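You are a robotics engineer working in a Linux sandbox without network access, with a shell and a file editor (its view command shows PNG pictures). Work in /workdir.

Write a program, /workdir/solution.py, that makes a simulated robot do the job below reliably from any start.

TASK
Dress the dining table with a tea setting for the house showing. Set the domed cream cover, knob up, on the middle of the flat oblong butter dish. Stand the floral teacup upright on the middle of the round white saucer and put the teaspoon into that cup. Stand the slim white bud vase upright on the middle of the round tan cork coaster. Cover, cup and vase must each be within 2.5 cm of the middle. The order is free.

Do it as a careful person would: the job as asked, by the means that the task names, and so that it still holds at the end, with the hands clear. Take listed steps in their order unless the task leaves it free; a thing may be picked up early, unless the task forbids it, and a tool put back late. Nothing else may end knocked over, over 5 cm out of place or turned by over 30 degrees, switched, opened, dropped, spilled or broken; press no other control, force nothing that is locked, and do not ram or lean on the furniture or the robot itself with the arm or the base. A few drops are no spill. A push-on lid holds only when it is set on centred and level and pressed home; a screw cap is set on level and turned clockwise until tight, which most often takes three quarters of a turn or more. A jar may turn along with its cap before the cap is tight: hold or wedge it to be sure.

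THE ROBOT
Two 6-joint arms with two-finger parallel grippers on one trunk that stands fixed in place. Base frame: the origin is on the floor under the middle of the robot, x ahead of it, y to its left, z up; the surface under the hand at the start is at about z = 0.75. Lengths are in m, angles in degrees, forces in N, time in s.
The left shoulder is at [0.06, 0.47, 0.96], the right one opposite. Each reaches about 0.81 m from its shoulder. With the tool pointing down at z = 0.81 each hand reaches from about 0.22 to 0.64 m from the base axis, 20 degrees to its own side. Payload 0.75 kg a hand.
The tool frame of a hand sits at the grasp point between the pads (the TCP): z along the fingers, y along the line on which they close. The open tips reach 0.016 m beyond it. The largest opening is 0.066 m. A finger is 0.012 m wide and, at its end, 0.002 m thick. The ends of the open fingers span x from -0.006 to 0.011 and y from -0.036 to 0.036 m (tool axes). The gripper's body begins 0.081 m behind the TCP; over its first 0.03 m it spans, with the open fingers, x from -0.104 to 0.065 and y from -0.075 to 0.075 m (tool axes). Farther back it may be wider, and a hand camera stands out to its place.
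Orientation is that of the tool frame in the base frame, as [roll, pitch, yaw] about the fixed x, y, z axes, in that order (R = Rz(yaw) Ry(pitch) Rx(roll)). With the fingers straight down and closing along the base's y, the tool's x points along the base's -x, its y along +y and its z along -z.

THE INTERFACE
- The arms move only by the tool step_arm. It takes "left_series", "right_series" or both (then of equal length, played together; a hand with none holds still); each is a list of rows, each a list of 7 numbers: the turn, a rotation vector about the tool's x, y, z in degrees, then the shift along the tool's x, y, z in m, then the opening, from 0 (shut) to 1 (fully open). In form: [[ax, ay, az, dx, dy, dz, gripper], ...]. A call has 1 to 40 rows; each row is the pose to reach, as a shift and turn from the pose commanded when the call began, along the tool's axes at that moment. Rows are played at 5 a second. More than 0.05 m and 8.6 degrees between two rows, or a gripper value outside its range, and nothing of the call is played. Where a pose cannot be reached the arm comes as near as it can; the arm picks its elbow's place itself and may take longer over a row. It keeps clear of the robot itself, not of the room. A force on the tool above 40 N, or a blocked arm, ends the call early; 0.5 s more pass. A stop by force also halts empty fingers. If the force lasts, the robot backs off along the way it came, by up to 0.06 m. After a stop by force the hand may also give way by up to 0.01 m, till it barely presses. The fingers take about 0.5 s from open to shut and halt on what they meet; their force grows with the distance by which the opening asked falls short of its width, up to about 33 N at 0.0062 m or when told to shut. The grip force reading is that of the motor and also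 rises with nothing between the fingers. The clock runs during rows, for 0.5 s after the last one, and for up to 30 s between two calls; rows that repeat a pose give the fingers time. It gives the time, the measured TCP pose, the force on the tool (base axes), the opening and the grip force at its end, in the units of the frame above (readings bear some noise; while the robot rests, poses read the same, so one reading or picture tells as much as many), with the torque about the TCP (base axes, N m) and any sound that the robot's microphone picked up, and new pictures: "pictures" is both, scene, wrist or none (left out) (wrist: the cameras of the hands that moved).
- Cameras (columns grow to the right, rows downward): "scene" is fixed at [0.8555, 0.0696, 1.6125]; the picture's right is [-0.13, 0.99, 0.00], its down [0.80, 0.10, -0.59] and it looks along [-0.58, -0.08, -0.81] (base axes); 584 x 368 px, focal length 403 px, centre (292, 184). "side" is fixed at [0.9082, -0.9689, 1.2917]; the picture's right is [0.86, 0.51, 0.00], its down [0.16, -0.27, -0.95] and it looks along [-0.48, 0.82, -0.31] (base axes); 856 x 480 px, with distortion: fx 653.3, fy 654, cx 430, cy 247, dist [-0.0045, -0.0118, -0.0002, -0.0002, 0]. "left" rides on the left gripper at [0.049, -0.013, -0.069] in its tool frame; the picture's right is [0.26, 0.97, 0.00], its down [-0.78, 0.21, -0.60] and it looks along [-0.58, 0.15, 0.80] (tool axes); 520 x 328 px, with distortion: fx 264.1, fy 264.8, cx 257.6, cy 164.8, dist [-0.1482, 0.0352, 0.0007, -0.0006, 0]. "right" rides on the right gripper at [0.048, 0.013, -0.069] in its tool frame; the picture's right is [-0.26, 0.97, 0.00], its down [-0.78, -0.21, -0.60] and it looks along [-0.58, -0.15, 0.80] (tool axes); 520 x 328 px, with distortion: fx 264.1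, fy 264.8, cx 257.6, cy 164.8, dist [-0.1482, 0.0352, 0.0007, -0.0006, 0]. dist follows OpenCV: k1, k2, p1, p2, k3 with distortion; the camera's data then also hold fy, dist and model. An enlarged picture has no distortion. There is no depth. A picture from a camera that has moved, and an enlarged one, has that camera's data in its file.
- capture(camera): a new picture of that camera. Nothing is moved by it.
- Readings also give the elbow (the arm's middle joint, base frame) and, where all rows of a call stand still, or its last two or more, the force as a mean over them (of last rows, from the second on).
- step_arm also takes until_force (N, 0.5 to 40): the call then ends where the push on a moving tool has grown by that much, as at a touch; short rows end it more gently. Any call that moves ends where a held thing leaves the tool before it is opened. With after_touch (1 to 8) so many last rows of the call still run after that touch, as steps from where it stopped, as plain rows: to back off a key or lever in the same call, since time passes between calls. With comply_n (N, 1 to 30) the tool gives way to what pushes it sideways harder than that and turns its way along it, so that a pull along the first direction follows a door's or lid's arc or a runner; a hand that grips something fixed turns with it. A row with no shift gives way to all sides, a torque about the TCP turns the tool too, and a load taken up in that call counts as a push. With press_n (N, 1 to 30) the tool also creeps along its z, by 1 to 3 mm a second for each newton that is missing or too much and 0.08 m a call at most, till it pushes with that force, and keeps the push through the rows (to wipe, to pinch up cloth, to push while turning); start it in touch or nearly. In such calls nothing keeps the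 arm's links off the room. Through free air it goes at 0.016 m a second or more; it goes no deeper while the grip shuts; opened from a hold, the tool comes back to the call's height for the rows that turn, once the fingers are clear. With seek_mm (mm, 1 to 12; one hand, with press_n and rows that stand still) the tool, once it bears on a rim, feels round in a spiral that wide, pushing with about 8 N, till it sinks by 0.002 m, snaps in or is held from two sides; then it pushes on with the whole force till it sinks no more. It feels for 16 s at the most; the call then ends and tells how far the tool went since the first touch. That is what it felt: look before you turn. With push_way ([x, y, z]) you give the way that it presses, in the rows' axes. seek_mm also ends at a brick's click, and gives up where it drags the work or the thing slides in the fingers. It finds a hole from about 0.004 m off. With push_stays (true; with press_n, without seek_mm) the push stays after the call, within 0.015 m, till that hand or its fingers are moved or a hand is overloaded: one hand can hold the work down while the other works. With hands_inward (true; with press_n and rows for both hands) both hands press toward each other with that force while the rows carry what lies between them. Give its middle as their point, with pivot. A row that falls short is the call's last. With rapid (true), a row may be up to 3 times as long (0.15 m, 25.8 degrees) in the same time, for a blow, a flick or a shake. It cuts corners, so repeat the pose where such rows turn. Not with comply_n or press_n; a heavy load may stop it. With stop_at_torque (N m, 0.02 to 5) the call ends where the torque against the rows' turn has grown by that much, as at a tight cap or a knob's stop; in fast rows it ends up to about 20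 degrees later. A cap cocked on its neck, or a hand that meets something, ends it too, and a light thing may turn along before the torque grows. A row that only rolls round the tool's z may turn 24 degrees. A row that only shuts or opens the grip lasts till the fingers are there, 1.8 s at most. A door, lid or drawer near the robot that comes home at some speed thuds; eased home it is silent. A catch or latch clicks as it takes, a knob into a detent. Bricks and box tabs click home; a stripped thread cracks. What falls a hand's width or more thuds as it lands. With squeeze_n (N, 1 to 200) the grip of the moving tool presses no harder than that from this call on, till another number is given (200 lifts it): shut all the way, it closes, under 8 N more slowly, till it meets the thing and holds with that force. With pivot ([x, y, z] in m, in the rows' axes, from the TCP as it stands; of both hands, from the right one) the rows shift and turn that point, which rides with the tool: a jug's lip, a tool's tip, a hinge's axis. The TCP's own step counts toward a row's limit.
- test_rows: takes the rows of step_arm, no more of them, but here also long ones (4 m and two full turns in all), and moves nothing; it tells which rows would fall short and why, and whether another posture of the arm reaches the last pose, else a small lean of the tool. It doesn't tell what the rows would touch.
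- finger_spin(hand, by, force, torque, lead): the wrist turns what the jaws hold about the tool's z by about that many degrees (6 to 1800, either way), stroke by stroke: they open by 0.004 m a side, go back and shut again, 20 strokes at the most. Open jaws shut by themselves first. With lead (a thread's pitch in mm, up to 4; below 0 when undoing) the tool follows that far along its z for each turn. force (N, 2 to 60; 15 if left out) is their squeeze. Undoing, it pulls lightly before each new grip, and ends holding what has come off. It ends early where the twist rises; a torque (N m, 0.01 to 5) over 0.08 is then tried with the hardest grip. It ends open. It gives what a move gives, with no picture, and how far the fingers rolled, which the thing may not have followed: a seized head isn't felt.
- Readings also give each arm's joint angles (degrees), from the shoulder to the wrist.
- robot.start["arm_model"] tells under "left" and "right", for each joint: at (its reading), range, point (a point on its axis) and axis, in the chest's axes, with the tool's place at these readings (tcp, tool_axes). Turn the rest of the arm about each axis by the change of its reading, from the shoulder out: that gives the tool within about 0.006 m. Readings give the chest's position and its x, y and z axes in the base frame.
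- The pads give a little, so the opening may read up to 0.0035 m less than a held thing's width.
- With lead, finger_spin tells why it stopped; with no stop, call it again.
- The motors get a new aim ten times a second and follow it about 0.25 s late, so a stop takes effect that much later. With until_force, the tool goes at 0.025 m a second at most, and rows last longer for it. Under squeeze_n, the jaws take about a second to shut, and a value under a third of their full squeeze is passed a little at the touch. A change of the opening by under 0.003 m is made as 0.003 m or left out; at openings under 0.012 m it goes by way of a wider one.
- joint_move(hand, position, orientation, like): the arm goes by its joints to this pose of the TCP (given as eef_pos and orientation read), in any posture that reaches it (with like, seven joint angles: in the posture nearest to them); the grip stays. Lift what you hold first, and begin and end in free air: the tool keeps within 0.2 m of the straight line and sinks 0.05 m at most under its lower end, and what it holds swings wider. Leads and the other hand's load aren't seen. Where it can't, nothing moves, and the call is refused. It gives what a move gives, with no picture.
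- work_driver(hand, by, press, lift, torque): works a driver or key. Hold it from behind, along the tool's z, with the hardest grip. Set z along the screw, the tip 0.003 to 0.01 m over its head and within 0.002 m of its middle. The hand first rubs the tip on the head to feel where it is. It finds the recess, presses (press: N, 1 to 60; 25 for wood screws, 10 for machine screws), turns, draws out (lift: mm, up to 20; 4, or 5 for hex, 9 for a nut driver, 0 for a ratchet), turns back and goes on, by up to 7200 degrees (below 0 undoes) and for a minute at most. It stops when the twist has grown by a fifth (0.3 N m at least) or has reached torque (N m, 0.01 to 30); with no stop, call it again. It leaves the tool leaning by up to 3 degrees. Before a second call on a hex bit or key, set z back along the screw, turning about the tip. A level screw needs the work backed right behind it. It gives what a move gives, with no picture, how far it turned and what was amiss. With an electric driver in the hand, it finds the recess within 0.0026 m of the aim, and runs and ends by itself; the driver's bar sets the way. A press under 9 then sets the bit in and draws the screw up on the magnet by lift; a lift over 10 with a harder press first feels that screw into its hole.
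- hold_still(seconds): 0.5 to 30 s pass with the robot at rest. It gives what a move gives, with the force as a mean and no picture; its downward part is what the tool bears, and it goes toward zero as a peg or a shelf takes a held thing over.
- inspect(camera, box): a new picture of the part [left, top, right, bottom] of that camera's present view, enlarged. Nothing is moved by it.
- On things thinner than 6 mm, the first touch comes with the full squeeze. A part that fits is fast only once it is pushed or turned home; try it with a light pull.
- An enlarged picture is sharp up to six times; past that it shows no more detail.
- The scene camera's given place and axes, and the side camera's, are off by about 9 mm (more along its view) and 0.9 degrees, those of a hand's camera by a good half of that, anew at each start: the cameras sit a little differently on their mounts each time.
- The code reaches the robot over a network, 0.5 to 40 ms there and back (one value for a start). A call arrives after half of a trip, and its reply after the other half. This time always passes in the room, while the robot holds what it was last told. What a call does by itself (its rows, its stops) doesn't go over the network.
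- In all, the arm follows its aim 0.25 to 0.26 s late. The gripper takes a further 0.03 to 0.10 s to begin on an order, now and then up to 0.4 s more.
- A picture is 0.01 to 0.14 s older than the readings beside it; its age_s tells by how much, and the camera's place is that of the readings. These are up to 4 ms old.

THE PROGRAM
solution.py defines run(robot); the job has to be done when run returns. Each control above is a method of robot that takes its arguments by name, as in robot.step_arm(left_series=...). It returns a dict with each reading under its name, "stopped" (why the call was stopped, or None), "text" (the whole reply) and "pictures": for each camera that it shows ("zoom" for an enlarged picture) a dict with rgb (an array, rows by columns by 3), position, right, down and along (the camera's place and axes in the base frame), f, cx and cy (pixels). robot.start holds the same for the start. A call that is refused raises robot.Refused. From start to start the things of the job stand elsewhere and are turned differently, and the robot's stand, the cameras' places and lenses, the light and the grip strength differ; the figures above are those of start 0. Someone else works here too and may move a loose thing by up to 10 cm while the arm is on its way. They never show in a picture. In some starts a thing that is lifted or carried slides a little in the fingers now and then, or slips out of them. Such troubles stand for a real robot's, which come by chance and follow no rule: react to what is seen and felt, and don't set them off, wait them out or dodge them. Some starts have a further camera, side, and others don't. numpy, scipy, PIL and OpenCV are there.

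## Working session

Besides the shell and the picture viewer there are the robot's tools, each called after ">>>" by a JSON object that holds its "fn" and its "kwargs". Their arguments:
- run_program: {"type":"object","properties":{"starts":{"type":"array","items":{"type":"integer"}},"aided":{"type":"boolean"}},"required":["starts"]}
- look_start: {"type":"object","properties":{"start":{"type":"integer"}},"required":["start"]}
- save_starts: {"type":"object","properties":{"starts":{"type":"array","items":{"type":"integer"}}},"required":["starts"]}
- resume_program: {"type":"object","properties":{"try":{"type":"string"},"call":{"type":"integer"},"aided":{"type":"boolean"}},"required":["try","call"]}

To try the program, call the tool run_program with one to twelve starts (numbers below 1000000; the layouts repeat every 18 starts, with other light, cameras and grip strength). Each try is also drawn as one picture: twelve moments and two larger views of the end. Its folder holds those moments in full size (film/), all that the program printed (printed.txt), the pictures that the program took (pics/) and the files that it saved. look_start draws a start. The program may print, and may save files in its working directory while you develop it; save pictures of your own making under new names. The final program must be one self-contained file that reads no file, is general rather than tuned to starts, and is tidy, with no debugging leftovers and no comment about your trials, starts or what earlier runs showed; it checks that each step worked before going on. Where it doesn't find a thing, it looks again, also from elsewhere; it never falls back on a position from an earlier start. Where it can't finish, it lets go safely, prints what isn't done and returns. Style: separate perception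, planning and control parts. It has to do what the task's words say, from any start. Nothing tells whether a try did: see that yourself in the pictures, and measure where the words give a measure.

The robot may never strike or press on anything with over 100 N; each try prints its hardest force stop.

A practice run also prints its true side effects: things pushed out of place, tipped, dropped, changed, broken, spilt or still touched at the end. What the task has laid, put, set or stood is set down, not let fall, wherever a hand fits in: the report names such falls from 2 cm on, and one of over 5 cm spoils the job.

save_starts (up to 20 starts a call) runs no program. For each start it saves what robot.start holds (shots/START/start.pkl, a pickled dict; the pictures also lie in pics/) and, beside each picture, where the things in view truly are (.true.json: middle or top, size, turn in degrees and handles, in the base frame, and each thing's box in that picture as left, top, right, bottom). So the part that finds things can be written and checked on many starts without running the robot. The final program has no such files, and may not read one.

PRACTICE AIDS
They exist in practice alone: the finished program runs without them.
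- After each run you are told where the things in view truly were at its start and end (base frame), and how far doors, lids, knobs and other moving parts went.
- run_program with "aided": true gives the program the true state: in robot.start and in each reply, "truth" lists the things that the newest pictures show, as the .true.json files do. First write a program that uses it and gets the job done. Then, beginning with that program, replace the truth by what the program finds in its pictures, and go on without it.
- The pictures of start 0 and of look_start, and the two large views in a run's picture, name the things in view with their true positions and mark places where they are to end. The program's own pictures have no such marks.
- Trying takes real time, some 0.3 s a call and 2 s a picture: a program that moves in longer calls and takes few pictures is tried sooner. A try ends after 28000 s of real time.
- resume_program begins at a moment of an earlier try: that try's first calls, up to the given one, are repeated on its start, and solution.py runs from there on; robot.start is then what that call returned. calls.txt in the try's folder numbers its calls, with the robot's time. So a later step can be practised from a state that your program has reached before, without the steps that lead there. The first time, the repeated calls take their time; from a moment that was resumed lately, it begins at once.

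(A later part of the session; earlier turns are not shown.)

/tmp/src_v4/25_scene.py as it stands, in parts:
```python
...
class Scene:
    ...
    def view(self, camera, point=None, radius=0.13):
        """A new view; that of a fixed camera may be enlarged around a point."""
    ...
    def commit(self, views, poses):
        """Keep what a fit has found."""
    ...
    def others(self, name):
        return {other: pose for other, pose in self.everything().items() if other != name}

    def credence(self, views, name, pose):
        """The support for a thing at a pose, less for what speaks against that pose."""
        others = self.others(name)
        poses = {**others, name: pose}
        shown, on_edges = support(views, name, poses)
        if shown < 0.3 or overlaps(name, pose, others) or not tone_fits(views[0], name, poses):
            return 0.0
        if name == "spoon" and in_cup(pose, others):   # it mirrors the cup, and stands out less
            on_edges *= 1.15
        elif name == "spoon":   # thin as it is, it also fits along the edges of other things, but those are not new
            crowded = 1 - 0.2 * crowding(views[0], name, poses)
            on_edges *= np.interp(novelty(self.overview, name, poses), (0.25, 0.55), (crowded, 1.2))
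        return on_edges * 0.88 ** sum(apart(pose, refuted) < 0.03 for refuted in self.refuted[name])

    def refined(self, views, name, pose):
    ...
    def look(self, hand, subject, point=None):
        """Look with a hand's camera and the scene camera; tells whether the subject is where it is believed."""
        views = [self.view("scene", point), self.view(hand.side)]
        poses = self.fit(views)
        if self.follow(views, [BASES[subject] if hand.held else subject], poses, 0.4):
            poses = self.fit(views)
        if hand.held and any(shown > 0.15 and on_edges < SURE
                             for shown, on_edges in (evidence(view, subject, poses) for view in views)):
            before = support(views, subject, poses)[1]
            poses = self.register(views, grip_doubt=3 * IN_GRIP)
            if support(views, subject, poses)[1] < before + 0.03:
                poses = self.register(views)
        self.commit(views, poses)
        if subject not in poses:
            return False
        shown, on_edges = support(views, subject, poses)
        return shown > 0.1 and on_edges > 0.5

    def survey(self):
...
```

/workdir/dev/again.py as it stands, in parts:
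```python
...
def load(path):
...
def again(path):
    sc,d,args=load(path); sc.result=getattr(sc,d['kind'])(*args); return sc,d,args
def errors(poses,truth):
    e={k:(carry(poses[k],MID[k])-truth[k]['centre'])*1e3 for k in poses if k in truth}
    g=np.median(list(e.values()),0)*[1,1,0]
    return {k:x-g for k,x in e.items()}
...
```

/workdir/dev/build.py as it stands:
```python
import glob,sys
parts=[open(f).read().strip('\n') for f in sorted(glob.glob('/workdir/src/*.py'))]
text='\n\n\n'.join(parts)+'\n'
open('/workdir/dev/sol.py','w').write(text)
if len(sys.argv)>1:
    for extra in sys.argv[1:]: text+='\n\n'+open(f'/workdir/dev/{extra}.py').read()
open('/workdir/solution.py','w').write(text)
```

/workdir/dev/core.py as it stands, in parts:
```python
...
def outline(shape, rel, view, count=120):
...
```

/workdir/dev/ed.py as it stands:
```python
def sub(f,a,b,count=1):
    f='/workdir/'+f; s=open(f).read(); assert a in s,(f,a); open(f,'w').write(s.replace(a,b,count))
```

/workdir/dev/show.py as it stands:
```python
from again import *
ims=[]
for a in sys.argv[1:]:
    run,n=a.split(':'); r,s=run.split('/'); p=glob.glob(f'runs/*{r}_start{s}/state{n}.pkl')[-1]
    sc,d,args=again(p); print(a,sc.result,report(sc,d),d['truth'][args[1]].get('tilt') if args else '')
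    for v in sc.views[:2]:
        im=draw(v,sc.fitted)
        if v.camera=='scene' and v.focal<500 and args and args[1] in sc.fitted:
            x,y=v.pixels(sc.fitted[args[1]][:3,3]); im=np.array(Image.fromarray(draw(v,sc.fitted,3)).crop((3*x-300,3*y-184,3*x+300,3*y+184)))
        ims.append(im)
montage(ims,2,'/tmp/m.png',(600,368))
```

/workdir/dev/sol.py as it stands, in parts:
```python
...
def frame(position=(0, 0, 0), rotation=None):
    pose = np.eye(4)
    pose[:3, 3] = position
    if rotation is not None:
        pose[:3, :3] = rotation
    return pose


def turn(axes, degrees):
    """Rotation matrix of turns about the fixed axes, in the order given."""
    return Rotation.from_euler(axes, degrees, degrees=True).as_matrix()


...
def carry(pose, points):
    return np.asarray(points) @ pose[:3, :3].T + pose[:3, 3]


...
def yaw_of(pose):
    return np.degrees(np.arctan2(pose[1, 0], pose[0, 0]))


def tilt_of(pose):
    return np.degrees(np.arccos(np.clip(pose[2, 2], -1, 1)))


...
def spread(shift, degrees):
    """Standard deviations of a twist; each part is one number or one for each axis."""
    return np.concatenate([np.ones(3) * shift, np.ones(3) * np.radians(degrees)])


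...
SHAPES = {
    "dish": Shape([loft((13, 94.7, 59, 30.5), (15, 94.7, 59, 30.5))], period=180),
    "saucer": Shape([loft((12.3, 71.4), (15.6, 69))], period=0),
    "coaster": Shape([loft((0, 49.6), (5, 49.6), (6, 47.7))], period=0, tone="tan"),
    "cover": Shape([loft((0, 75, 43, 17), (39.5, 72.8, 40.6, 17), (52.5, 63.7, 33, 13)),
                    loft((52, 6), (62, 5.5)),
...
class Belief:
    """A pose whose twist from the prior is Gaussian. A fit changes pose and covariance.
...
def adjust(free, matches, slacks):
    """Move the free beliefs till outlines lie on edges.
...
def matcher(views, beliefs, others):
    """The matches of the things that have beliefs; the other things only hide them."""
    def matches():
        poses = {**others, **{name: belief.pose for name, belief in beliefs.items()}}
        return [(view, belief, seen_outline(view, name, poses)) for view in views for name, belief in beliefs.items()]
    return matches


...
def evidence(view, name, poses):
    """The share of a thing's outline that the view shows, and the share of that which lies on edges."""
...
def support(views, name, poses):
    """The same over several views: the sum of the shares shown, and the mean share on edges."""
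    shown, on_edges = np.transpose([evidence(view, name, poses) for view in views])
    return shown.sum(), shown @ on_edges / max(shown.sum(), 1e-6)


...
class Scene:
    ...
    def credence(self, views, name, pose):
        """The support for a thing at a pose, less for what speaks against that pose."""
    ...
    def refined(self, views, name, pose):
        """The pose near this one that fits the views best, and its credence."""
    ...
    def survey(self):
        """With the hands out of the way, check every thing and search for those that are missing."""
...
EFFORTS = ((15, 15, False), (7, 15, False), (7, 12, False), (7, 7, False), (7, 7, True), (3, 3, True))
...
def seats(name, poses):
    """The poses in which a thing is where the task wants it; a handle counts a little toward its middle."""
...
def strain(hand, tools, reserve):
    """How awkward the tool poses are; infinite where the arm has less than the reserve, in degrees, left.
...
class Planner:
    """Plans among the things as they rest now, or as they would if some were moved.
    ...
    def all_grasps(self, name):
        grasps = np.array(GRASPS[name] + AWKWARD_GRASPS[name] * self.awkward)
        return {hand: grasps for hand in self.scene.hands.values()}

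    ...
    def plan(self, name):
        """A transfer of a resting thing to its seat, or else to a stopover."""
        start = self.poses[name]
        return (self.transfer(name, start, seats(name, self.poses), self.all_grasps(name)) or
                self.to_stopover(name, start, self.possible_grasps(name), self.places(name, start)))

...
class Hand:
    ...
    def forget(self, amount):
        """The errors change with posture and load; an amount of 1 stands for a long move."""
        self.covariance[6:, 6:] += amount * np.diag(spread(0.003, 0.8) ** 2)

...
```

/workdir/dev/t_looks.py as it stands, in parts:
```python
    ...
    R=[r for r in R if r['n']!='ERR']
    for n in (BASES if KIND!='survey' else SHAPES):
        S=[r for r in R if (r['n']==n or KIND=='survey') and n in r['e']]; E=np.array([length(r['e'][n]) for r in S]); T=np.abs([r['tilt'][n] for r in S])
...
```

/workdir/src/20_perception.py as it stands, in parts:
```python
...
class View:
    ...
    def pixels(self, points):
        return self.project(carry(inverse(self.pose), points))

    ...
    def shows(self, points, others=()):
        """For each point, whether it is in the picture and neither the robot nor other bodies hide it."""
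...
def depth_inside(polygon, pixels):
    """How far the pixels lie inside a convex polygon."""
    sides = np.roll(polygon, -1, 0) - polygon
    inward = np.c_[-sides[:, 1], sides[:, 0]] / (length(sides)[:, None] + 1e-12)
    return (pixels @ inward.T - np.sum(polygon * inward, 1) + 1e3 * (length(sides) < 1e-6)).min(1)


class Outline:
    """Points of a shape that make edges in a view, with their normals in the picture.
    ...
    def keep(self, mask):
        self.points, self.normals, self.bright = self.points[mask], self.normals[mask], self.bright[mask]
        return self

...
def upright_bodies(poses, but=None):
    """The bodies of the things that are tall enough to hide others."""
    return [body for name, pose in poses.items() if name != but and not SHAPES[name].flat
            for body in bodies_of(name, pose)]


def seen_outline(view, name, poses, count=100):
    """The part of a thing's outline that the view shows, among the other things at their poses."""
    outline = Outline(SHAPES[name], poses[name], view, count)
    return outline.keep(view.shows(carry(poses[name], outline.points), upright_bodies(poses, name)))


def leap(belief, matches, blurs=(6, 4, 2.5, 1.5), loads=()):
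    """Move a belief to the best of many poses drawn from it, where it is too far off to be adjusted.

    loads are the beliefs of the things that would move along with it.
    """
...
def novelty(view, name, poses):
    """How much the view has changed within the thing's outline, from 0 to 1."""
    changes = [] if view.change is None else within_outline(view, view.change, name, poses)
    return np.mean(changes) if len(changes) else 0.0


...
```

```bash
cd /workdir && export OMP_NUM_THREADS=1 && d=$(ls -d runs/*017_start33) && grep -n "LOOK 3[89]\|LOOK 4[0-9]\|SETBACK\|find\|MOVED\|plan " $d/log.txt | tail -40 | cut -c1-200; python3 dev/show.py 017/33:43 017/33:45
```

```text
87:[73 149s] plan cover right goal [607. -13. 756.] tilt 50 q [ 44.  19.  40. -38.  28.  50.] cpu 0.3
102:[86 170s] MOVED cover [0.403, -0.13, 0.787] -> [0.399, -0.132, 0.802] yaw 2.0 2.0 tilt 1
103:[87 172s] MOVED cover [0.399, -0.132, 0.802] -> [0.403, -0.13, 0.812] yaw 2.0 2.0 tilt 1
110:[90 176s] SETBACK in bring the right arm stopped: stopped in row 10 (right hand): the held thing left the tool; the commanded pose is now the measured one
112:[91 178s] SETBACK in deliver the cover has slipped from the fingers
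114:[98 187s] find spoon spots 4 -> [383. -18. 750.] 0.65 cpu 2.3
115:[99 187s] find cover spots 4 -> [423. -95. 750.] 0.90 cpu 1.8
120:[99 187s] plan cup left goal [354. 134. 755.] tilt 10 q [-42.  54.  94.  -8.  45. -21.] cpu 0.1
135:[110 211s] MOVED cup [0.545, 0.172, 0.784] -> [0.542, 0.174, 0.802] yaw 0.0 1.0 tilt 2
136:[111 212s] MOVED cup [0.542, 0.174, 0.802] -> [0.543, 0.171, 0.81] yaw 1.0 0.0 tilt 1
161:[130 238s] plan spoon left goal [321. 149. 811.] tilt 35 q [-47.  36.  62.  -7.  97. -20.] cpu 0.1
162:[136 246s] find spoon spots 4 -> [381. -16. 750.] 0.69 cpu 2.1
177:[156 278s] MOVED spoon [0.384, -0.019, 0.757] -> [0.383, -0.017, 0.767] yaw -23.0 -23.0 tilt 1
178:[157 279s] MOVED spoon [0.383, -0.017, 0.767] -> [0.384, -0.019, 0.776] yaw -23.0 -23.0 tilt 1
199:[180 307s] find spoon spots 4 -> [216. 180. 750.] 0.67 cpu 6.4
204:[180 307s] plan vase right goal [ 422. -290.  756.] tilt 15 q [ 26.  69. 102.  -0.  44.   4.] cpu 0.0
213:[190 327s] LOOK 38 dis:98/99 sau:97/- vas:81/87 coa:72/- cov:82/- cup:78/- spo:74/-
219:[192 332s] MOVED vase [0.596, -0.276, 0.825] -> [0.593, -0.278, 0.851] yaw 33.0 32.0 tilt 1
220:[193 334s] MOVED vase [0.593, -0.278, 0.851] -> [0.596, -0.275, 0.862] yaw 32.0 33.0 tilt 0
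222:[195 334s] LOOK 39 dis:98/99 sau:96/- coa:79/- cov:82/- cup:78/- spo:72/- vas:84/91
226:[198 339s] LOOK 40 dis:-/97 sau:-/- coa:77/- cov:96/98 cup:-/- spo:-/- vas:89/91
230:[202 343s] LOOK 41 dis:-/- sau:-/- coa:78/- cov:96/97 cup:-/- spo:-/- vas:91/92
236:[208 350s] LOOK 42 dis:-/92 sau:-/- coa:79/91 cov:96/99 cup:-/- spo:-/- vas:89/89
241:[214 356s] find spoon spots 4 -> [214. 180. 765.] 0.82 cpu 6.0
242:[214 356s] LOOK 43 dis:98/94/96 sau:97/96/97 coa:76/68/97 cov:82/88/98 cup:77/87/73 spo:84/-/- vas:78/83/90
246:[214 356s] plan spoon left goal [331. 130. 823.] tilt 41 q [-42.  36.  65. -23.  92. -41.] cpu 0.1
247:[218 369s] find spoon spots 4 -> [181. 189. 765.] 0.45 cpu 2.9
248:[218 369s] LOOK 44 dis:98/94 sau:96/96 coa:77/- cov:84/- cup:76/91 vas:80/-
251:[218 369s] SETBACK in pick_up the table has changed on the way to the spoon
252:[224 377s] find spoon spots 4 -> [323. 149. 804.] 0.71 cpu 8.2
253:[226 377s] find spoon spots 4 -> [324. 148. 805.] 0.77 cpu 2.6
254:[226 377s] LOOK 45 dis:98/94/96/96 sau:97/98/95/97 coa:76/69/94/79 cov:82/86/98/93 cup:78/87/76/83 vas:79/79/91/90 spo:71/44/61/78
258:[226 377s] plan cover right goal [607. -12. 756.] tilt 50 q [ 35.  19.  40.  34.  27. -42.] cpu 0.0
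259:[229 394s] LOOK 46 dis:98/98 sau:97/96 coa:76/- cov:82/98 cup:76/75 vas:72/- spo:72/77
263:[232 398s] LOOK 47 dis:98/- sau:94/93 coa:73/- cov:80/95 cup:75/76 vas:68/- spo:78/62
267:[238 406s] LOOK 48 dis:98/- sau:96/- coa:75/- cov:80/94 cup:78/88 vas:80/- spo:78/63
273:[240 410s] MOVED cover [0.424, -0.097, 0.787] -> [0.421, -0.1, 0.797] yaw -11.0 -11.0 tilt 1
274:[241 412s] MOVED cover [0.421, -0.1, 0.797] -> [0.424, -0.098, 0.81] yaw -11.0 -11.0 tilt 1
276:[243 412s] LOOK 49 dis:98/- sau:97/- coa:77/- cup:79/- vas:70/- spo:80/53 cov:89/79
295:[262 438s] find spoon spots 4 -> [324. 151. 803.] 0.69 cpu 5.9
017/33:43 None dis:98/94/96 sau:97/96/97 coa:76/68/97 cov:82/88/98 cup:77/87/73 spo:84/-/- vas:78/83/90 | spo[-117.1   33.9  -51.9] t176/50 
017/33:45 None dis:98/94/96/96 sau:97/98/95/97 coa:76/69/94/79 cov:82/86/98/93 cup:78/87/76/83 vas:79/79/91/90 spo:71/44/61/78 | spo[-1.3  2.  -3. ] t53/50 
```

View /tmp/m.png

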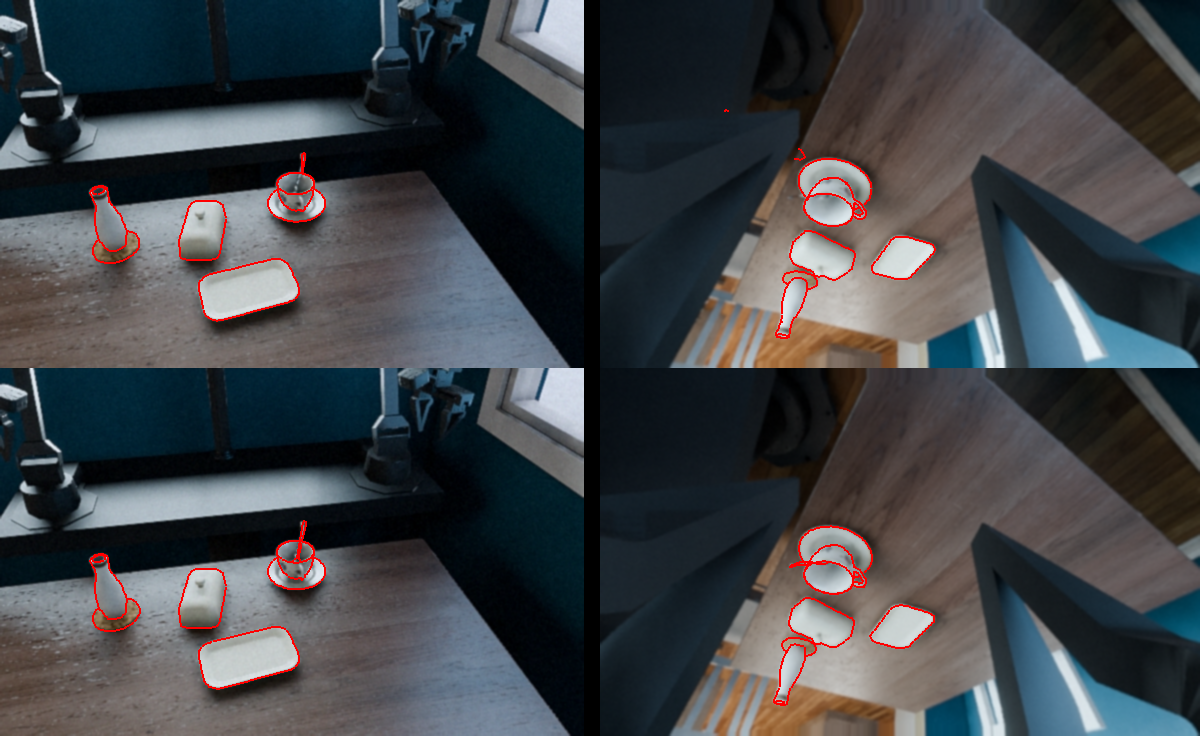

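```bash
cd /workdir && export OMP_NUM_THREADS=1 && cp -r src /tmp/src_v5 && cat > /tmp/e1.py <<'E'
import sys; sys.path.insert(0,'/workdir/dev')
from ed import sub
sub('25_scene.py','''            on_edges *= np.interp(novelty(self.overview, name, poses), (0.25, 0.55), (crowded, 1.2))
''','''            on_edges *= np.interp(novelty(self.overview, name, poses), (0.25, 0.55), (crowded, 1.2))
            on_edges *= min(1.0, shown) ** 0.3
''')
sub('20_perception.py','''    outline = Outline(SHAPES[name], poses[name], view, count)
    return outline.keep(view.shows(carry(poses[name], outline.points), upright_bodies(poses, name)))
''','''    outline = Outline(SHAPES[name], poses[name], view, count)
    outline.keep(view.shows(carry(poses[name], outline.points), upright_bodies(poses, name)))
    for other in ("dish", "saucer"):   # white before white has no bright side
        if other != name and other in poses and outline.bright.any():
            hull = cv2.convexHull(view.pixels(carry(poses[other], SHAPES[other].corners)).astype(np.float32))[:, 0]
            outline.bright &= depth_inside(hull, view.pixels(carry(poses[name], outline.points))) < 0
    return outline
''')
E
cat dev/ed.py; python3 /tmp/e1.py; python3 dev/build.py x_debug; time (python3 dev/t_looks.py v2 held 014 017;python3 dev/t_looks.py v2 free 014 017); python3 dev/again.py runs/*017_start33/state43.pkl
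```

```text
def sub(f,a,b,count=1):
    f='/workdir/'+f; s=open(f).read(); assert a in s,(f,a); open(f,'w').write(s.replace(a,b,count))
cover 77 err med/90/max [ 2.   5.7 59.5] >6: 8 tilt [ 0.6  1.7 15.4] false 3 cpu 0.7 ['7/45:21=60', '7/45:20=54', '7/45:19=49', '7/43:23=11', '7/33:12=10', '7/43:22=9']
cup 42 err med/90/max [1.5 3.3 6.3] >6: 1 tilt [0.5 1.  1.8] false 0 cpu 0.7 ['4/30:14=6']
spoon 42 err med/90/max [ 2.6  4.8 15.5] >6: 3 tilt [1.4 4.7 6.8] false 0 cpu 0.7 ['7/47:26=15', '7/47:25=14', '7/31:29=9']
vase 42 err med/90/max [2.1 3.  7.3] >6: 1 tilt [0.3 0.7 1.9] false 0 cpu 0.6 ['4/13:37=7']
false: ['7/45:19', '7/45:20', '7/45:21']
cover 100 err med/90/max [ 1.2  4.5 10.7] >6: 3 tilt [0.  0.3 5.6] false 0 cpu 0.8 ['7/43:24=11', '4/31:20=7', '4/31:19=6']
cup 65 err med/90/max [ 1.3  3.1 11.2] >6: 1 tilt [0.  0.5 1.6] false 0 cpu 0.7 ['7/47:11=11']
spoon 63 err med/90/max [ 1.7  7.6 13.8] >6: 7 tilt [ 0. 13. 18.] false 0 cpu 1.1 ['7/31:26=14', '7/31:27=14', '7/31:28=12', '4/11:22=10', '4/11:21=9', '4/11:23=8']
vase 56 err med/90/max [0.9 2.7 4.4] >6: 0 tilt [0.  0.2 0.7] false 0 cpu 0.5 []
false: ['7/33:44']
runs/017_start33/state43.pkl survey [] was None now None dis:98/94/96 sau:97/96/97 coa:76/68/97 cov:82/88/98 cup:77/87/73 spo:84/-/- vas:78/83/90 | spo[-117.1   33.9  -51.9] t176/50 9.4sTraceback (most recent call last):
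  File "/tmp/e1.py", line 3, in <module>
    sub('25_scene.py','''            on_edges *= np.interp(novelty(self.overview, name, poses), (0.25, 0.55), (crowded, 1.2))
    ~~~^^^^^^^^^^^^^^^^^^^^^^^^^^^^^^^^^^^^^^^^^^^^^^^^^^^^^^^^^^^^^^^^^^^^^^^^^^^^^^^^^^^^^^^^^^^^^^^^^^^^^^^^^^^^^^^^^^^^^^
    ''','''            on_edges *= np.interp(novelty(self.overview, name, poses), (0.25, 0.55), (crowded, 1.2))
    ^^^^^^^^^^^^^^^^^^^^^^^^^^^^^^^^^^^^^^^^^^^^^^^^^^^^^^^^^^^^^^^^^^^^^^^^^^^^^^^^^^^^^^^^^^^^^^^^^^^^^^^^^^^
                on_edges *= min(1.0, shown) ** 0.3
                ^^^^^^^^^^^^^^^^^^^^^^^^^^^^^^^^^^
    ''')
    ^^^^
  File "/workdir/dev/ed.py", line 2, in sub
    f='/workdir/'+f; s=open(f).read(); assert a in s,(f,a); open(f,'w').write(s.replace(a,b,count))
                       ~~~~^^^
FileNotFoundError: [Errno 2] No such file or directory: '/workdir/25_scene.py'

real	3m24.362s
user	6m27.018s
sys	0m3.167s
```

```bash
cd /workdir && export OMP_NUM_THREADS=1 && sed -i "s#sub('2#sub('src/2#" /tmp/e1.py && python3 /tmp/e1.py && python3 dev/build.py x_debug && time (python3 dev/t_looks.py v3 held 014 017;python3 dev/t_looks.py v3 free 014 017); python3 dev/again.py runs/*017_start33/state43.pkl; grep -n "LOOK 1[789]\|LOOK 2[012]\|SETBACK\|MOVED cov\|STOPP" runs/*017_start45/log.txt | cut -c1-220 | head -24
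```

```text
cover 77 err med/90/max [ 2.2  4.7 59.3] >6: 5 tilt [ 0.6  1.7 18.2] false 2 cpu 0.7 ['7/45:21=59', '7/45:20=55', '7/45:19=15', '7/33:12=10', '4/31:21=7']
cup 42 err med/90/max [1.5 2.8 6.1] >6: 1 tilt [0.6 1.3 1.8] false 0 cpu 0.7 ['7/33:25=6']
spoon 42 err med/90/max [ 2.7  4.8 16.7] >6: 2 tilt [ 1.6  5.2 13.7] false 0 cpu 0.8 ['7/47:26=17', '7/31:29=12']
vase 42 err med/90/max [2.  3.  7.4] >6: 1 tilt [0.3 0.8 1.9] false 0 cpu 0.7 ['4/13:37=7']
false: ['7/45:20', '7/45:21']
cover 100 err med/90/max [ 1.2  4.5 10.9] >6: 3 tilt [0.  0.3 5.4] false 0 cpu 0.8 ['7/43:24=11', '4/31:20=7', '4/31:19=6']
cup 65 err med/90/max [ 1.2  3.2 11.2] >6: 1 tilt [0.  0.6 1.6] false 0 cpu 0.7 ['7/47:11=11']
spoon 63 err med/90/max [ 1.4  6.4 13.8] >6: 8 tilt [ 0. 13. 18.] false 0 cpu 1.1 ['7/31:26=14', '7/31:27=14', '7/31:28=12', '4/11:21=9', '4/11:23=8', '7/47:27=8']
vase 56 err med/90/max [0.9 2.7 4.5] >6: 0 tilt [0.  0.2 0.7] false 0 cpu 0.5 []
false: ['7/33:44']
runs/017_start33/state43.pkl survey [] was None now None dis:98/94/96 sau:98/96/97 coa:76/69/97 cov:82/87/98 cup:78/86/74 spo:87/-/- vas:78/83/90 | spo[-113.9   33.7  -51.7] t176/50 9.1s
32:[25 73s] MOVED cover [0.705, 0.13, 0.787] -> [0.7, 0.133, 0.788] yaw 90.0 90.0 tilt 1
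33:[26 75s] MOVED cover [0.7, 0.133, 0.788] -> [0.703, 0.13, 0.803] yaw 90.0 90.0 tilt 1
34:[27 77s] MOVED cover [0.703, 0.13, 0.803] -> [0.706, 0.13, 0.81] yaw 90.0 90.0 tilt 2
74:[70 141s] MOVED cover [0.67, 0.13, 0.787] -> [0.665, 0.134, 0.793] yaw 120.0 120.0 tilt 1
75:[71 143s] MOVED cover [0.665, 0.134, 0.793] -> [0.671, 0.133, 0.787] yaw 120.0 120.0 tilt 0
76:[71 143s] STOPPED stopped in row 7 (left hand): the held thing left the tool; the commanded pose is now the measured one | time: 143.4 left_eef_pos: [0.6654, 0.1269, 0.8536] left_orientation: [175.6, 57.1, 174.1] left
77:[71 143s] SETBACK in reach the left arm stopped: stopped in row 7 (left hand): the held thing left the tool; the commanded pose is now the measured one
79:[72 145s] SETBACK in deliver the cover has slipped from the fingers
103:[96 188s] MOVED cover [0.671, 0.133, 0.787] -> [0.667, 0.136, 0.797] yaw 120.0 120.0 tilt 1
104:[97 190s] MOVED cover [0.667, 0.136, 0.797] -> [0.671, 0.133, 0.808] yaw 120.0 120.0 tilt 1
106:[99 190s] LOOK 17 dis:97/- sau:96/- coa:98/- vas:82/- cup:77/- spo:81/- cov:86/92
110:[102 196s] LOOK 18 dis:81/- sau:83/- coa:94/- vas:92/- cup:-/- spo:-/- cov:47/33
113:[102 196s] SETBACK in check_hold the cover is not in the fingers as it was
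114:[102 196s] SETBACK in bring the cover is not in the fingers as it was
117:[106 201s] LOOK 19 dis:82/- sau:70/- coa:98/- vas:84/- cup:72/- spo:92/- cov:46/26
120:[106 201s] SETBACK in check_hold the cover is not in the fingers as it was
123:[110 206s] LOOK 20 dis:85/- sau:68/- coa:86/- vas:85/81 cup:72/- spo:94/- cov:56/25
126:[110 206s] SETBACK in check_hold the cover is not in the fingers as it was
129:[114 210s] LOOK 21 dis:84/- sau:64/- coa:75/- vas:83/77 cup:71/- spo:94/- cov:49/31
132:[114 210s] SETBACK in check_hold the cover is not in the fingers as it was
135:[116 216s] STOPPED stopped in row 5 (left hand): the force on the tool passed its limit at 40 N (the readings are from after the stop); the commanded pose is now the measured one | time: 215.5 left_eef_pos: [0.5886, 
136:[116 216s] SETBACK in put_back the left arm stopped: stopped in row 5 (left hand): the force on the tool passed its limit at 40 N (the readings are from after the stop); the commanded pose is now the measured one
141:[123 228s] LOOK 22 dis:93/96/95 sau:96/97/97 coa:98/88/96 vas:82/88/91 cup:72/85/86 spo:81/63/72 cov:78/81/82
155:[131 242s] SETBACK in pick_up the table has changed on the way to the cup
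real	3m25.203s
user	6m38.525s
sys	0m3.504s
```

```bash
cd /workdir && export OMP_NUM_THREADS=1 && sed -n 106,140p runs/*017_start45/log.txt | cut -c1-230; python3 dev/show.py 017/45:17 017/45:18 017/45:20; cat > /tmp/q.py <<'E'
import sys; sys.path.insert(0,'/workdir/dev')
from again import *
sc,d,args=load(glob.glob('/workdir/runs/*017_start33/state43.pkl')[0])
old=sc.poses['spoon']; sc.survey()
print([evidence(v,'spoon',sc.fitted) for v in sc.views], sc.credence(sc.views,'spoon',sc.fitted['spoon']))
print([evidence(v,'spoon',{**sc.fitted,'spoon':old}) for v in sc.views], sc.credence(sc.views,'spoon',old), sc.refined(sc.views,'spoon',old)[1])
E
python3 /tmp/q.py
```

```text
[99 190s] LOOK 17 dis:97/- sau:96/- coa:98/- vas:82/- cup:77/- spo:81/- cov:86/92
[99 190s]     left corr [ 0.2  0.  -0.6  0.1  0.1  0.1] w 22.4 grip [-0.2 -2.5  0.2] [ 0.4 -0.1  0.1] tilt 2.0
[99 190s]     err [ 5.4 -3.9 -0. ] cov[-0.5 -0.7 -1.3]t1
[99 190s] safest_path heights 3 3 4 4 4 4 4 4 4 4 4 4 3 3 cpu 0.5
[102 196s] LOOK 18 dis:81/- sau:83/- coa:94/- vas:92/- cup:-/- spo:-/- cov:47/33
[102 196s]     left corr [-0.6  0.6 -0.  -0.  -0.1 -0.4] w 22.4 grip [ 4.1  9.4 -1.2] [ 5.  -6.3 34.7] tilt 9.8
[102 196s]     err [ 5.6 -3.5 -0. ] cov[ 17.4 -16.8 -26.2]t2
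[102 196s] SETBACK in check_hold the cover is not in the fingers as it was
[102 196s] SETBACK in bring the cover is not in the fingers as it was
[103 199s] shut width 22.4 z 859.3 tips 93.7 sag [-0.   0.6 -0.3  0.5 -0.2 -0.6] cpu 0.0
[104 201s] reach miss [-0.  -1.2  5.5 -0.5 -0.  -0.2] cpu 0.0
[106 201s] LOOK 19 dis:82/- sau:70/- coa:98/- vas:84/- cup:72/- spo:92/- cov:46/26
[106 201s]     left corr [-0.4 -0.1  0.6 -0.4 -0.2 -0.2] w 22.4 grip [-0.8  2.6  6.8] [-7.3 12.8 12. ] tilt 12.4
[106 201s]     err [ 5.6 -3.5 -0. ] cov[ 36.  -12.7 -27. ]t1
[106 201s] SETBACK in check_hold the cover is not in the fingers as it was
[107 204s] shut width 22.4 z 892.1 tips 126.5 sag [ 0.   0.8 -0.4 -0.  -0.3 -0.2] cpu 0.0
[108 206s] reach miss [ 0.6 -0.3 -1.1  0.1  0.3  0. ] cpu 0.0
[110 206s] LOOK 20 dis:85/- sau:68/- coa:86/- vas:85/81 cup:72/- spo:94/- cov:56/25
[110 206s]     left corr [ 0.   0.2 -0.6 -0.3 -0.1  0. ] w 22.4 grip [0.7 3.1 1. ] [6.6 1.1 6.2] tilt 14.5
[110 206s]     err [ 5.6 -3.5 -0. ] cov[ 38.1 -13.4 -35.9]t1
[110 206s] SETBACK in check_hold the cover is not in the fingers as it was
[111 209s] shut width 22.4 z 900.7 tips 135.1 sag [ 0.   0.6 -0.9 -0.5  0.1  0.3] cpu 0.0
[112 210s] reach miss [ 0.2  0.7  2.6 -0.1 -0.2  0.1] cpu 0.0
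[114 210s] LOOK 21 dis:84/- sau:64/- coa:75/- vas:83/77 cup:71/- spo:94/- cov:49/31
[114 210s]     left corr [ 0.   1.  -0.4 -0.2  0.1  0. ] w 22.4 grip [-0.3 -0.1  3.3] [0.6 2.9 4.2] tilt 15.9
[114 210s]     err [ 5.6 -3.5 -0. ] cov[ 42.3 -11.4 -39.6]t1
[114 210s] SETBACK in check_hold the cover is not in the fingers as it was
[115 214s] shut width 22.4 z 910.3 tips 144.7 sag [ 0.   0.8 -0.7 -0.3  0.   0. ] cpu 0.0
[115 214s] safest_path heights 3 3 3 3 4 4 4 4 3 3 3 3 3 cpu 0.5
[116 216s] STOPPED stopped in row 5 (left hand): the force on the tool passed its limit at 40 N (the readings are from after the stop); the commanded pose is now the measured one | time: 215.5 left_eef_pos: [0.5886, -0.0221, 0.878
[116 216s] SETBACK in put_back the left arm stopped: stopped in row 5 (left hand): the force on the tool passed its limit at 40 N (the readings are from after the stop); the commanded pose is now the measured one
[117 218s] shut width 22.4 z 881.2 tips 115.4 sag [0.  0.8 0.  0.  0.  0. ] cpu 0.0
[118 219s] open width 52.5 z 888.7 cpu 0.0
[118 219s] deliver ok cpu 5.6
[123 228s] find cover spots 4 -> [592. -38. 756.] 0.82 cpu 1.2
017/45:17 True dis:97/- sau:96/- coa:98/- vas:82/- cup:77/- spo:81/- cov:86/87 |  1
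017/45:18 True dis:90/- sau:99/- coa:95/- vas:92/- cup:-/- spo:-/- cov:95/89 |  2
017/45:20 False dis:85/- sau:67/- coa:86/- vas:85/81 cup:72/- spo:94/- cov:56/29 | cov[ 37.2 -13.9 -37.6] t15/1 1
[(np.float64(0.5333333333333333), 0.872538216619998), (np.float64(0.1326530612244898), 0.005644653922685516), (0.0, 0.0)] 0.7434245948793476
[(np.float64(0.6610169491525424), 0.7442129110837603), (np.float64(0.4788732394366197), 0.3698477690057683), (np.float64(0.5633802816901409), 0.6440948329499558)] 0.6967217348780883 0.6974300213014235
```

View /tmp/m.png

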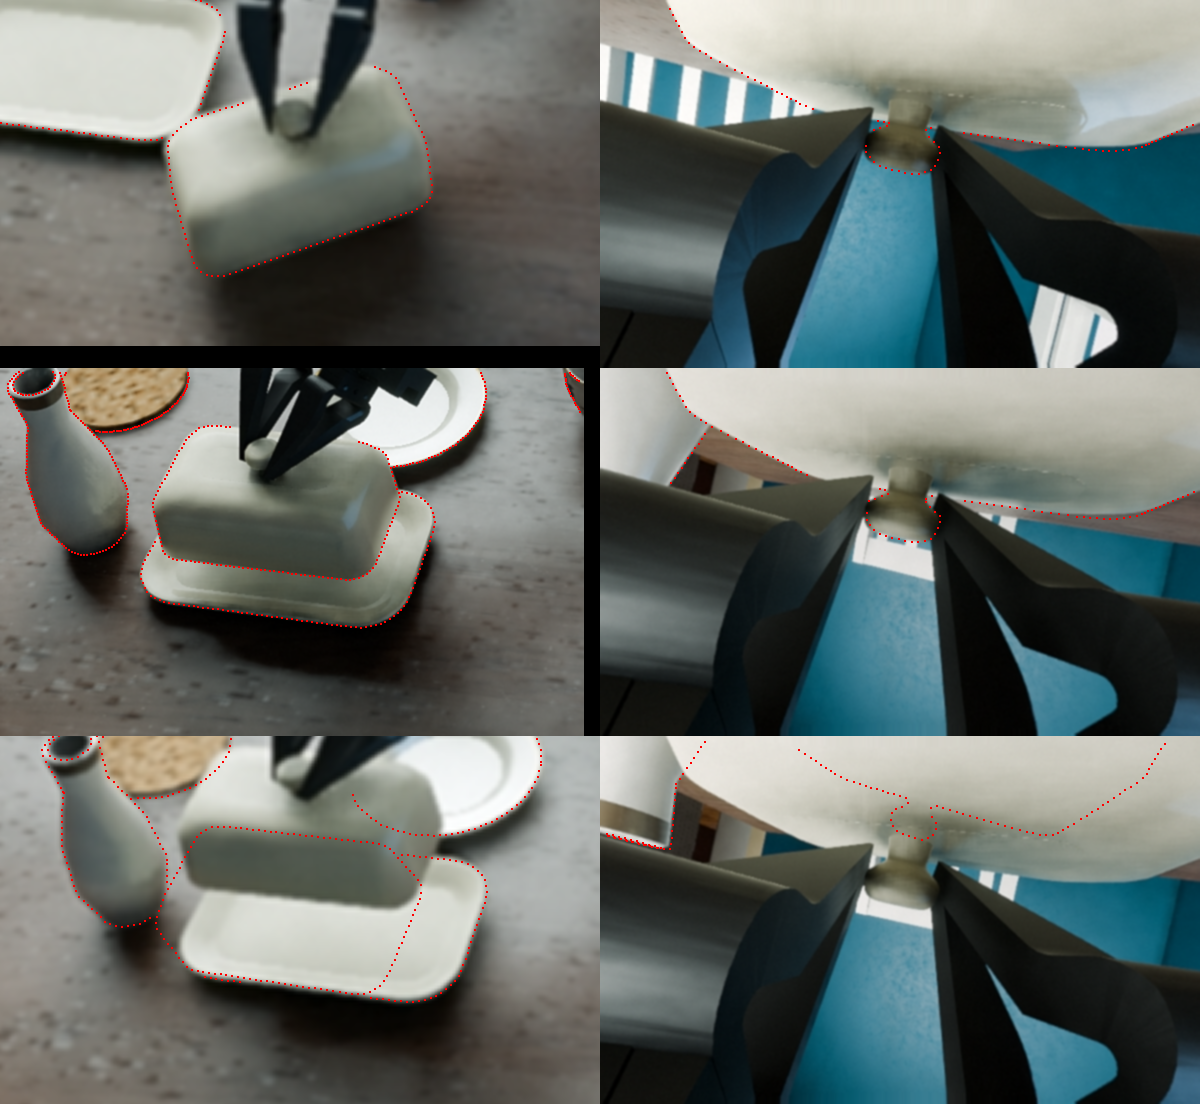

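```bash
cd /workdir && export OMP_NUM_THREADS=1 && cat > /tmp/e2.py <<'E'
import sys; sys.path.insert(0,'/workdir/dev')
from ed import sub
sub('src/25_scene.py','''            on_edges *= min(1.0, shown) ** 0.3
''','''            on_edges *= max(evidence(view, name, poses)[0] for view in views) ** 0.3
''')
sub('src/25_scene.py','''        self.commit(views, poses)
        if subject not in poses:
            return False
        shown, on_edges = support(views, subject, poses)
        return shown > 0.1 and on_edges > 0.5
''','''        shown, on_edges = support(views, subject, poses) if subject in poses else (0, 0)
        seen = shown > 0.1 and on_edges > 0.5
        if seen or not hand.held:
            self.commit(views, poses)
        else:   # the fit is not to be trusted; the next one searches more widely
            hand.forget(2)
        return seen
''')
E
python3 /tmp/e2.py && python3 dev/build.py x_debug; python3 dev/again.py runs/*017_start33/state43.pkl
cat > /tmp/q.py <<'E'
import sys; sys.path.insert(0,'/workdir/dev')
from again import *
for p in ['017_start31/state26','017_start31/state27','017_start31/state28','014_start11/state21','014_start11/state22','014_start11/state23']:
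    sc,d,args=again(glob.glob(f'/workdir/runs/*{p}.pkl')[0]); P=sc.fitted; s=P['spoon']; e=errors(P,d['truth'])['spoon']
    print(p,'err in spoon axes',e@s[:3,:3],'tilt',d['truth']['spoon'].get('tilt'),tilt_of(s).round(1),'yaw',d['truth']['spoon']['yaw'],round(yaw_of(s)))
    print('  as is',np.round(100*np.array([evidence(v,'spoon',P) for v in sc.views]).ravel()))
    for dx in (-0.014,-0.007,0,0.007,0.014):
      out=[]
      for roll in (-15,0,15):
        b=Belief(s@frame((dx,0,0.005),turn('x',roll))@frame((0,0,-0.005)),spread((0.003,0.003,0.001),(3,3,3)))
        adjust([b],matcher(sc.views,{'spoon':b},sc.others('spoon')),(3,2,1.5))
        Q={**P,'spoon':b.pose}; out.append(f"{100*support(sc.views,'spoon',Q)[1]:.0f}({(errors(Q,d['truth'])['spoon']@s[:3,:3])[0]:.0f})")
      print('  ',dx,out)
E
python3 /tmp/q.py
```

```text
runs/017_start33/state43.pkl survey [] was None now None dis:98/94/96 sau:98/96/97 coa:76/69/97 cov:82/87/98 cup:78/86/74 spo:74/35/61 vas:78/83/90 | spo[-1.   1.3 -4.7] t57/50 8.6s
017_start31/state26 err in spoon axes [13.7 -1.6  0.2] tilt 18 0.0 yaw 71.0 70
  as is [41. 88. 84. 61.]
   -0.014 ['77(1)', '78(-1)', '76(0)']
   -0.007 ['70(6)', '74(6)', '73(6)']
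   0 ['68(13)', '69(14)', '63(14)']
   0.007 ['65(22)', '63(22)', '60(22)']
   0.014 ['61(26)', '62(27)', '55(28)']
017_start31/state27 err in spoon axes [13.6 -1.8  0.2] tilt 18 0.0 yaw 71.0 69
  as is [41. 90. 85. 73.]
   -0.014 ['75(1)', '81(1)', '81(2)']
   -0.007 ['79(7)', '79(6)', '82(7)']
   0 ['76(12)', '80(13)', '72(13)']
   0.007 ['68(19)', '71(19)', '67(19)']
   0.014 ['67(26)', '70(26)', '64(27)']
017_start31/state28 err in spoon axes [11.7 -2.   0.2] tilt 18 0.0 yaw 71.0 69
  as is [22. 92. 94. 77.]
   -0.014 ['83(-1)', '85(-1)', '79(0)']
   -0.007 ['84(4)', '85(4)', '83(5)']
   0 ['79(11)', '82(11)', '74(11)']
   0.007 ['71(19)', '70(19)', '70(19)']
   0.014 ['65(26)', '65(25)', '65(26)']
014_start11/state21 err in spoon axes [-8.6  1.9  0.2] tilt 13 0.0 yaw -1.0 -1
  as is [81. 70. 57. 60.]
   -0.014 ['50(-21)', '50(-23)', '51(-23)']
   -0.007 ['60(-14)', '57(-15)', '56(-15)']
   0 ['68(-9)', '67(-10)', '63(-9)']
   0.007 ['67(-2)', '64(-1)', '61(-2)']
   0.014 ['70(2)', '65(2)', '61(3)']
014_start11/state22 err in spoon axes [-9.8  1.   0.2] tilt 13 0.0 yaw -1.0 -1
  as is [83. 71. 58. 59.]
   -0.014 ['41(-22)', '46(-22)', '50(-23)']
   -0.007 ['54(-16)', '52(-18)', '56(-17)']
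   0 ['75(-8)', '69(-10)', '67(-10)']
   0.007 ['83(-3)', '74(-1)', '68(-3)']
   0.014 ['85(2)', '75(3)', '64(3)']
014_start11/state23 err in spoon axes [-8.4  0.5  0.2] tilt 13 0.0 yaw -1.0 1
  as is [74. 67. 48. 83.]
   -0.014 ['49(-22)', '53(-21)', '59(-21)']
   -0.007 ['69(-13)', '65(-13)', '68(-14)']
   0 ['83(-8)', '76(-7)', '75(-8)']
   0.007 ['85(-2)', '80(-1)', '78(-1)']
   0.014 ['81(4)', '76(4)', '74(4)']
```

```bash
cd /workdir && export OMP_NUM_THREADS=1 && sed -i "s/    for n in (BASES if KIND!='survey' else SHAPES):/    for n in ([os.environ['ONLY']] if os.environ.get('ONLY') else BASES if KIND!='survey' else SHAPES):/" dev/t_looks.py; ONLY=spoon python3 dev/t_looks.py v4 free 014 017 2>&1 | tail -5; grep -n "plan \|SETBACK" runs/*017_start43/log.txt | cut -c1-200
```

```text
spoon 63 err med/90/max [1.5 3.5 7.5] >6: 3 tilt [ 0. 13. 18.] false 0 cpu 1.1 ['7/47:27=8', '7/45:40=6', '7/33:34=6']
false: ['7/33:44']
12:[7 10s] plan cover none cpu 0.8
13:[7 10s] plan cover left goal [500.  75. 750.] tilt 15 q [-40.  30.  49.  -5.  57.  23.] cpu 0.9
54:[45 91s] plan cover none cpu 0.7
55:[45 91s] plan cover none cpu 0.8
56:[45 91s] plan cover none cpu 0.9
57:[45 91s] plan cover left goal [525. 175. 750.] tilt 15 q [-31.  39.  66.  -4.  49.  18.] cpu 0.9
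98:[84 148s] plan cover none cpu 0.8
99:[84 148s] plan cover none cpu 0.9
100:[84 148s] plan cover none cpu 1.0
101:[84 148s] plan cover left goal [570. -65. 756.] tilt 57 q [-49.  16.  36.  39.  17. -44.] cpu 0.3
143:[126 218s] plan cup left goal [356. -25. 755.] tilt 10 q [-52.  30.  50.  -9.  67. -20.] cpu 0.1
183:[160 268s] plan spoon right goal [388.  -2. 809.] tilt 25 q [ 57.  40.  65. -11.  41.  28.] cpu 0.1
225:[198 324s] plan vase right goal [ 427. -267.  756.] tilt 15 q [ 29.  68. 100.   2.  43.  -2.] cpu 0.0
```

```bash
cd /workdir && export OMP_NUM_THREADS=1 && sed -n 48,57p runs/*017_start43/log.txt | cut -c1-200; cat > /tmp/q.py <<'E'
import sys; sys.path.insert(0,'/workdir/dev')
from again import *
import sol
for n in ('01','09','17'):
    sc,d,args=again(glob.glob(f'/workdir/runs/*017_start43/state{n}.pkl')[0]); print(n,d['kind'],{k:np.round(p[:2,3]*1e3) for k,p in sc.poses.items()})
    for eff in EFFORTS:
        pl=Planner(sc,*eff); r=pl.plan('cover'); 
        st=sc.poses['cover']; G=pl.all_grasps('cover'); goals=seats('cover',sc.poses)
        print(eff,r and (r[0].side,np.round(r[2][:3,3]*1e3),round(180-tilt_of(r[2]@r[1]))),{h.side:(np.round(strain(h,st@g,eff[0]).min(),1),np.round(strain(h,goals[:,None]@g,eff[1]).min(),1),np.round((strain(h,st@g,eff[0])+strain(h,goals[:,None]@g,eff[1])).min(),1)) for h,g in G.items()})
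E
python3 /tmp/q.py 2>&1 | sed 's/np.float64//g' | cut -c1-220
```

```text
[40 81s] set_down ok cpu 0.8
[40 81s] deliver ok cpu 3.2
[45 91s] LOOK 9 dis:97/97/96 sau:99/98/96 coa:93/83/94 vas:94/92/86 cup:82/80/85 spo:73/73/80 cov:99/62/82
[45 91s]     left corr [-1.5 -1.4  0.4  0.1  0.   0.1] w 65.9
[45 91s]     right corr [-0.4 -0.3  0.6  0.1 -0.  -0. ] w 65.9
[45 91s]     err [-3.6 -0.6  0. ] 
[45 91s] plan cover none cpu 0.7
[45 91s] plan cover none cpu 0.8
[45 91s] plan cover none cpu 0.9
[45 91s] plan cover left goal [525. 175. 750.] tilt 15 q [-31.  39.  66.  -4.  49.  18.] cpu 0.9
01 survey {'dish': array([570., -63.]), 'saucer': array([360., -25.]), 'coaster': array([ 426., -266.]), 'cover': array([531., 186.]), 'vase': array([ 561., -221.]), 'cup': array([361., 135.]), 'spoon': array([ 344., -16
(15, 15, False) None {'left': ((0.2), (inf), (inf)), 'right': ((inf), (0.8), (inf))}
(7, 15, False) ('left', array([500.,  75., 750.]), 15) {'left': ((0.2), (inf), (inf)), 'right': ((inf), (0.8), (inf))}
(7, 12, False) ('left', array([500.,  75., 750.]), 15) {'left': ((0.2), (inf), (inf)), 'right': ((inf), (0.8), (inf))}
(7, 7, False) ('left', array([570., -63., 756.]), 57) {'left': ((0.2), (6.2), (14.6)), 'right': ((inf), (0.8), (inf))}
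(7, 7, True) ('left', array([570., -63., 756.]), 57) {'left': ((0.2), (6.2), (14.6)), 'right': ((inf), (0.8), (inf))}
(3, 3, True) ('left', array([570., -63., 756.]), 57) {'left': ((0.2), (6.2), (14.6)), 'right': ((inf), (0.8), (inf))}
09 survey {'dish': array([570., -65.]), 'saucer': array([360., -25.]), 'coaster': array([ 425., -266.]), 'vase': array([ 561., -221.]), 'cup': array([361., 135.]), 'spoon': array([ 343., -164.]), 'cover': array([503.,  7
(15, 15, False) None {'left': ((0.2), (inf), (inf)), 'right': ((2.8), (0.8), (5.4))}
(7, 15, False) None {'left': ((0.2), (inf), (inf)), 'right': ((2.8), (0.8), (5.4))}
(7, 12, False) None {'left': ((0.2), (inf), (inf)), 'right': ((2.8), (0.8), (5.4))}
(7, 7, False) ('left', array([525., 175., 750.]), 15) {'left': ((0.2), (6.5), (10.0)), 'right': ((2.8), (0.8), (5.4))}
(7, 7, True) ('left', array([525., 175., 750.]), 15) {'left': ((0.2), (6.5), (10.0)), 'right': ((2.8), (0.8), (5.4))}
(3, 3, True) ('left', array([525., 175., 750.]), 15) {'left': ((0.2), (6.5), (10.0)), 'right': ((2.8), (0.8), (5.4))}
17 survey {'dish': array([570., -65.]), 'saucer': array([359., -25.]), 'coaster': array([ 425., -266.]), 'vase': array([ 561., -221.]), 'cup': array([360., 135.]), 'spoon': array([ 344., -164.]), 'cover': array([528., 17
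(15, 15, False) None {'left': ((0.2), (inf), (inf)), 'right': ((inf), (0.8), (inf))}
(7, 15, False) None {'left': ((0.2), (inf), (inf)), 'right': ((inf), (0.8), (inf))}
(7, 12, False) None {'left': ((0.2), (inf), (inf)), 'right': ((inf), (0.8), (inf))}
(7, 7, False) ('left', array([570., -65., 756.]), 57) {'left': ((0.2), (6.7), (10.2)), 'right': ((inf), (0.8), (inf))}
(7, 7, True) ('left', array([570., -65., 756.]), 57) {'left': ((0.2), (6.7), (10.2)), 'right': ((inf), (0.8), (inf))}
(3, 3, True) ('left', array([570., -65., 756.]), 57) {'left': ((0.2), (6.7), (10.2)), 'right': ((inf), (0.8), (inf))}
```

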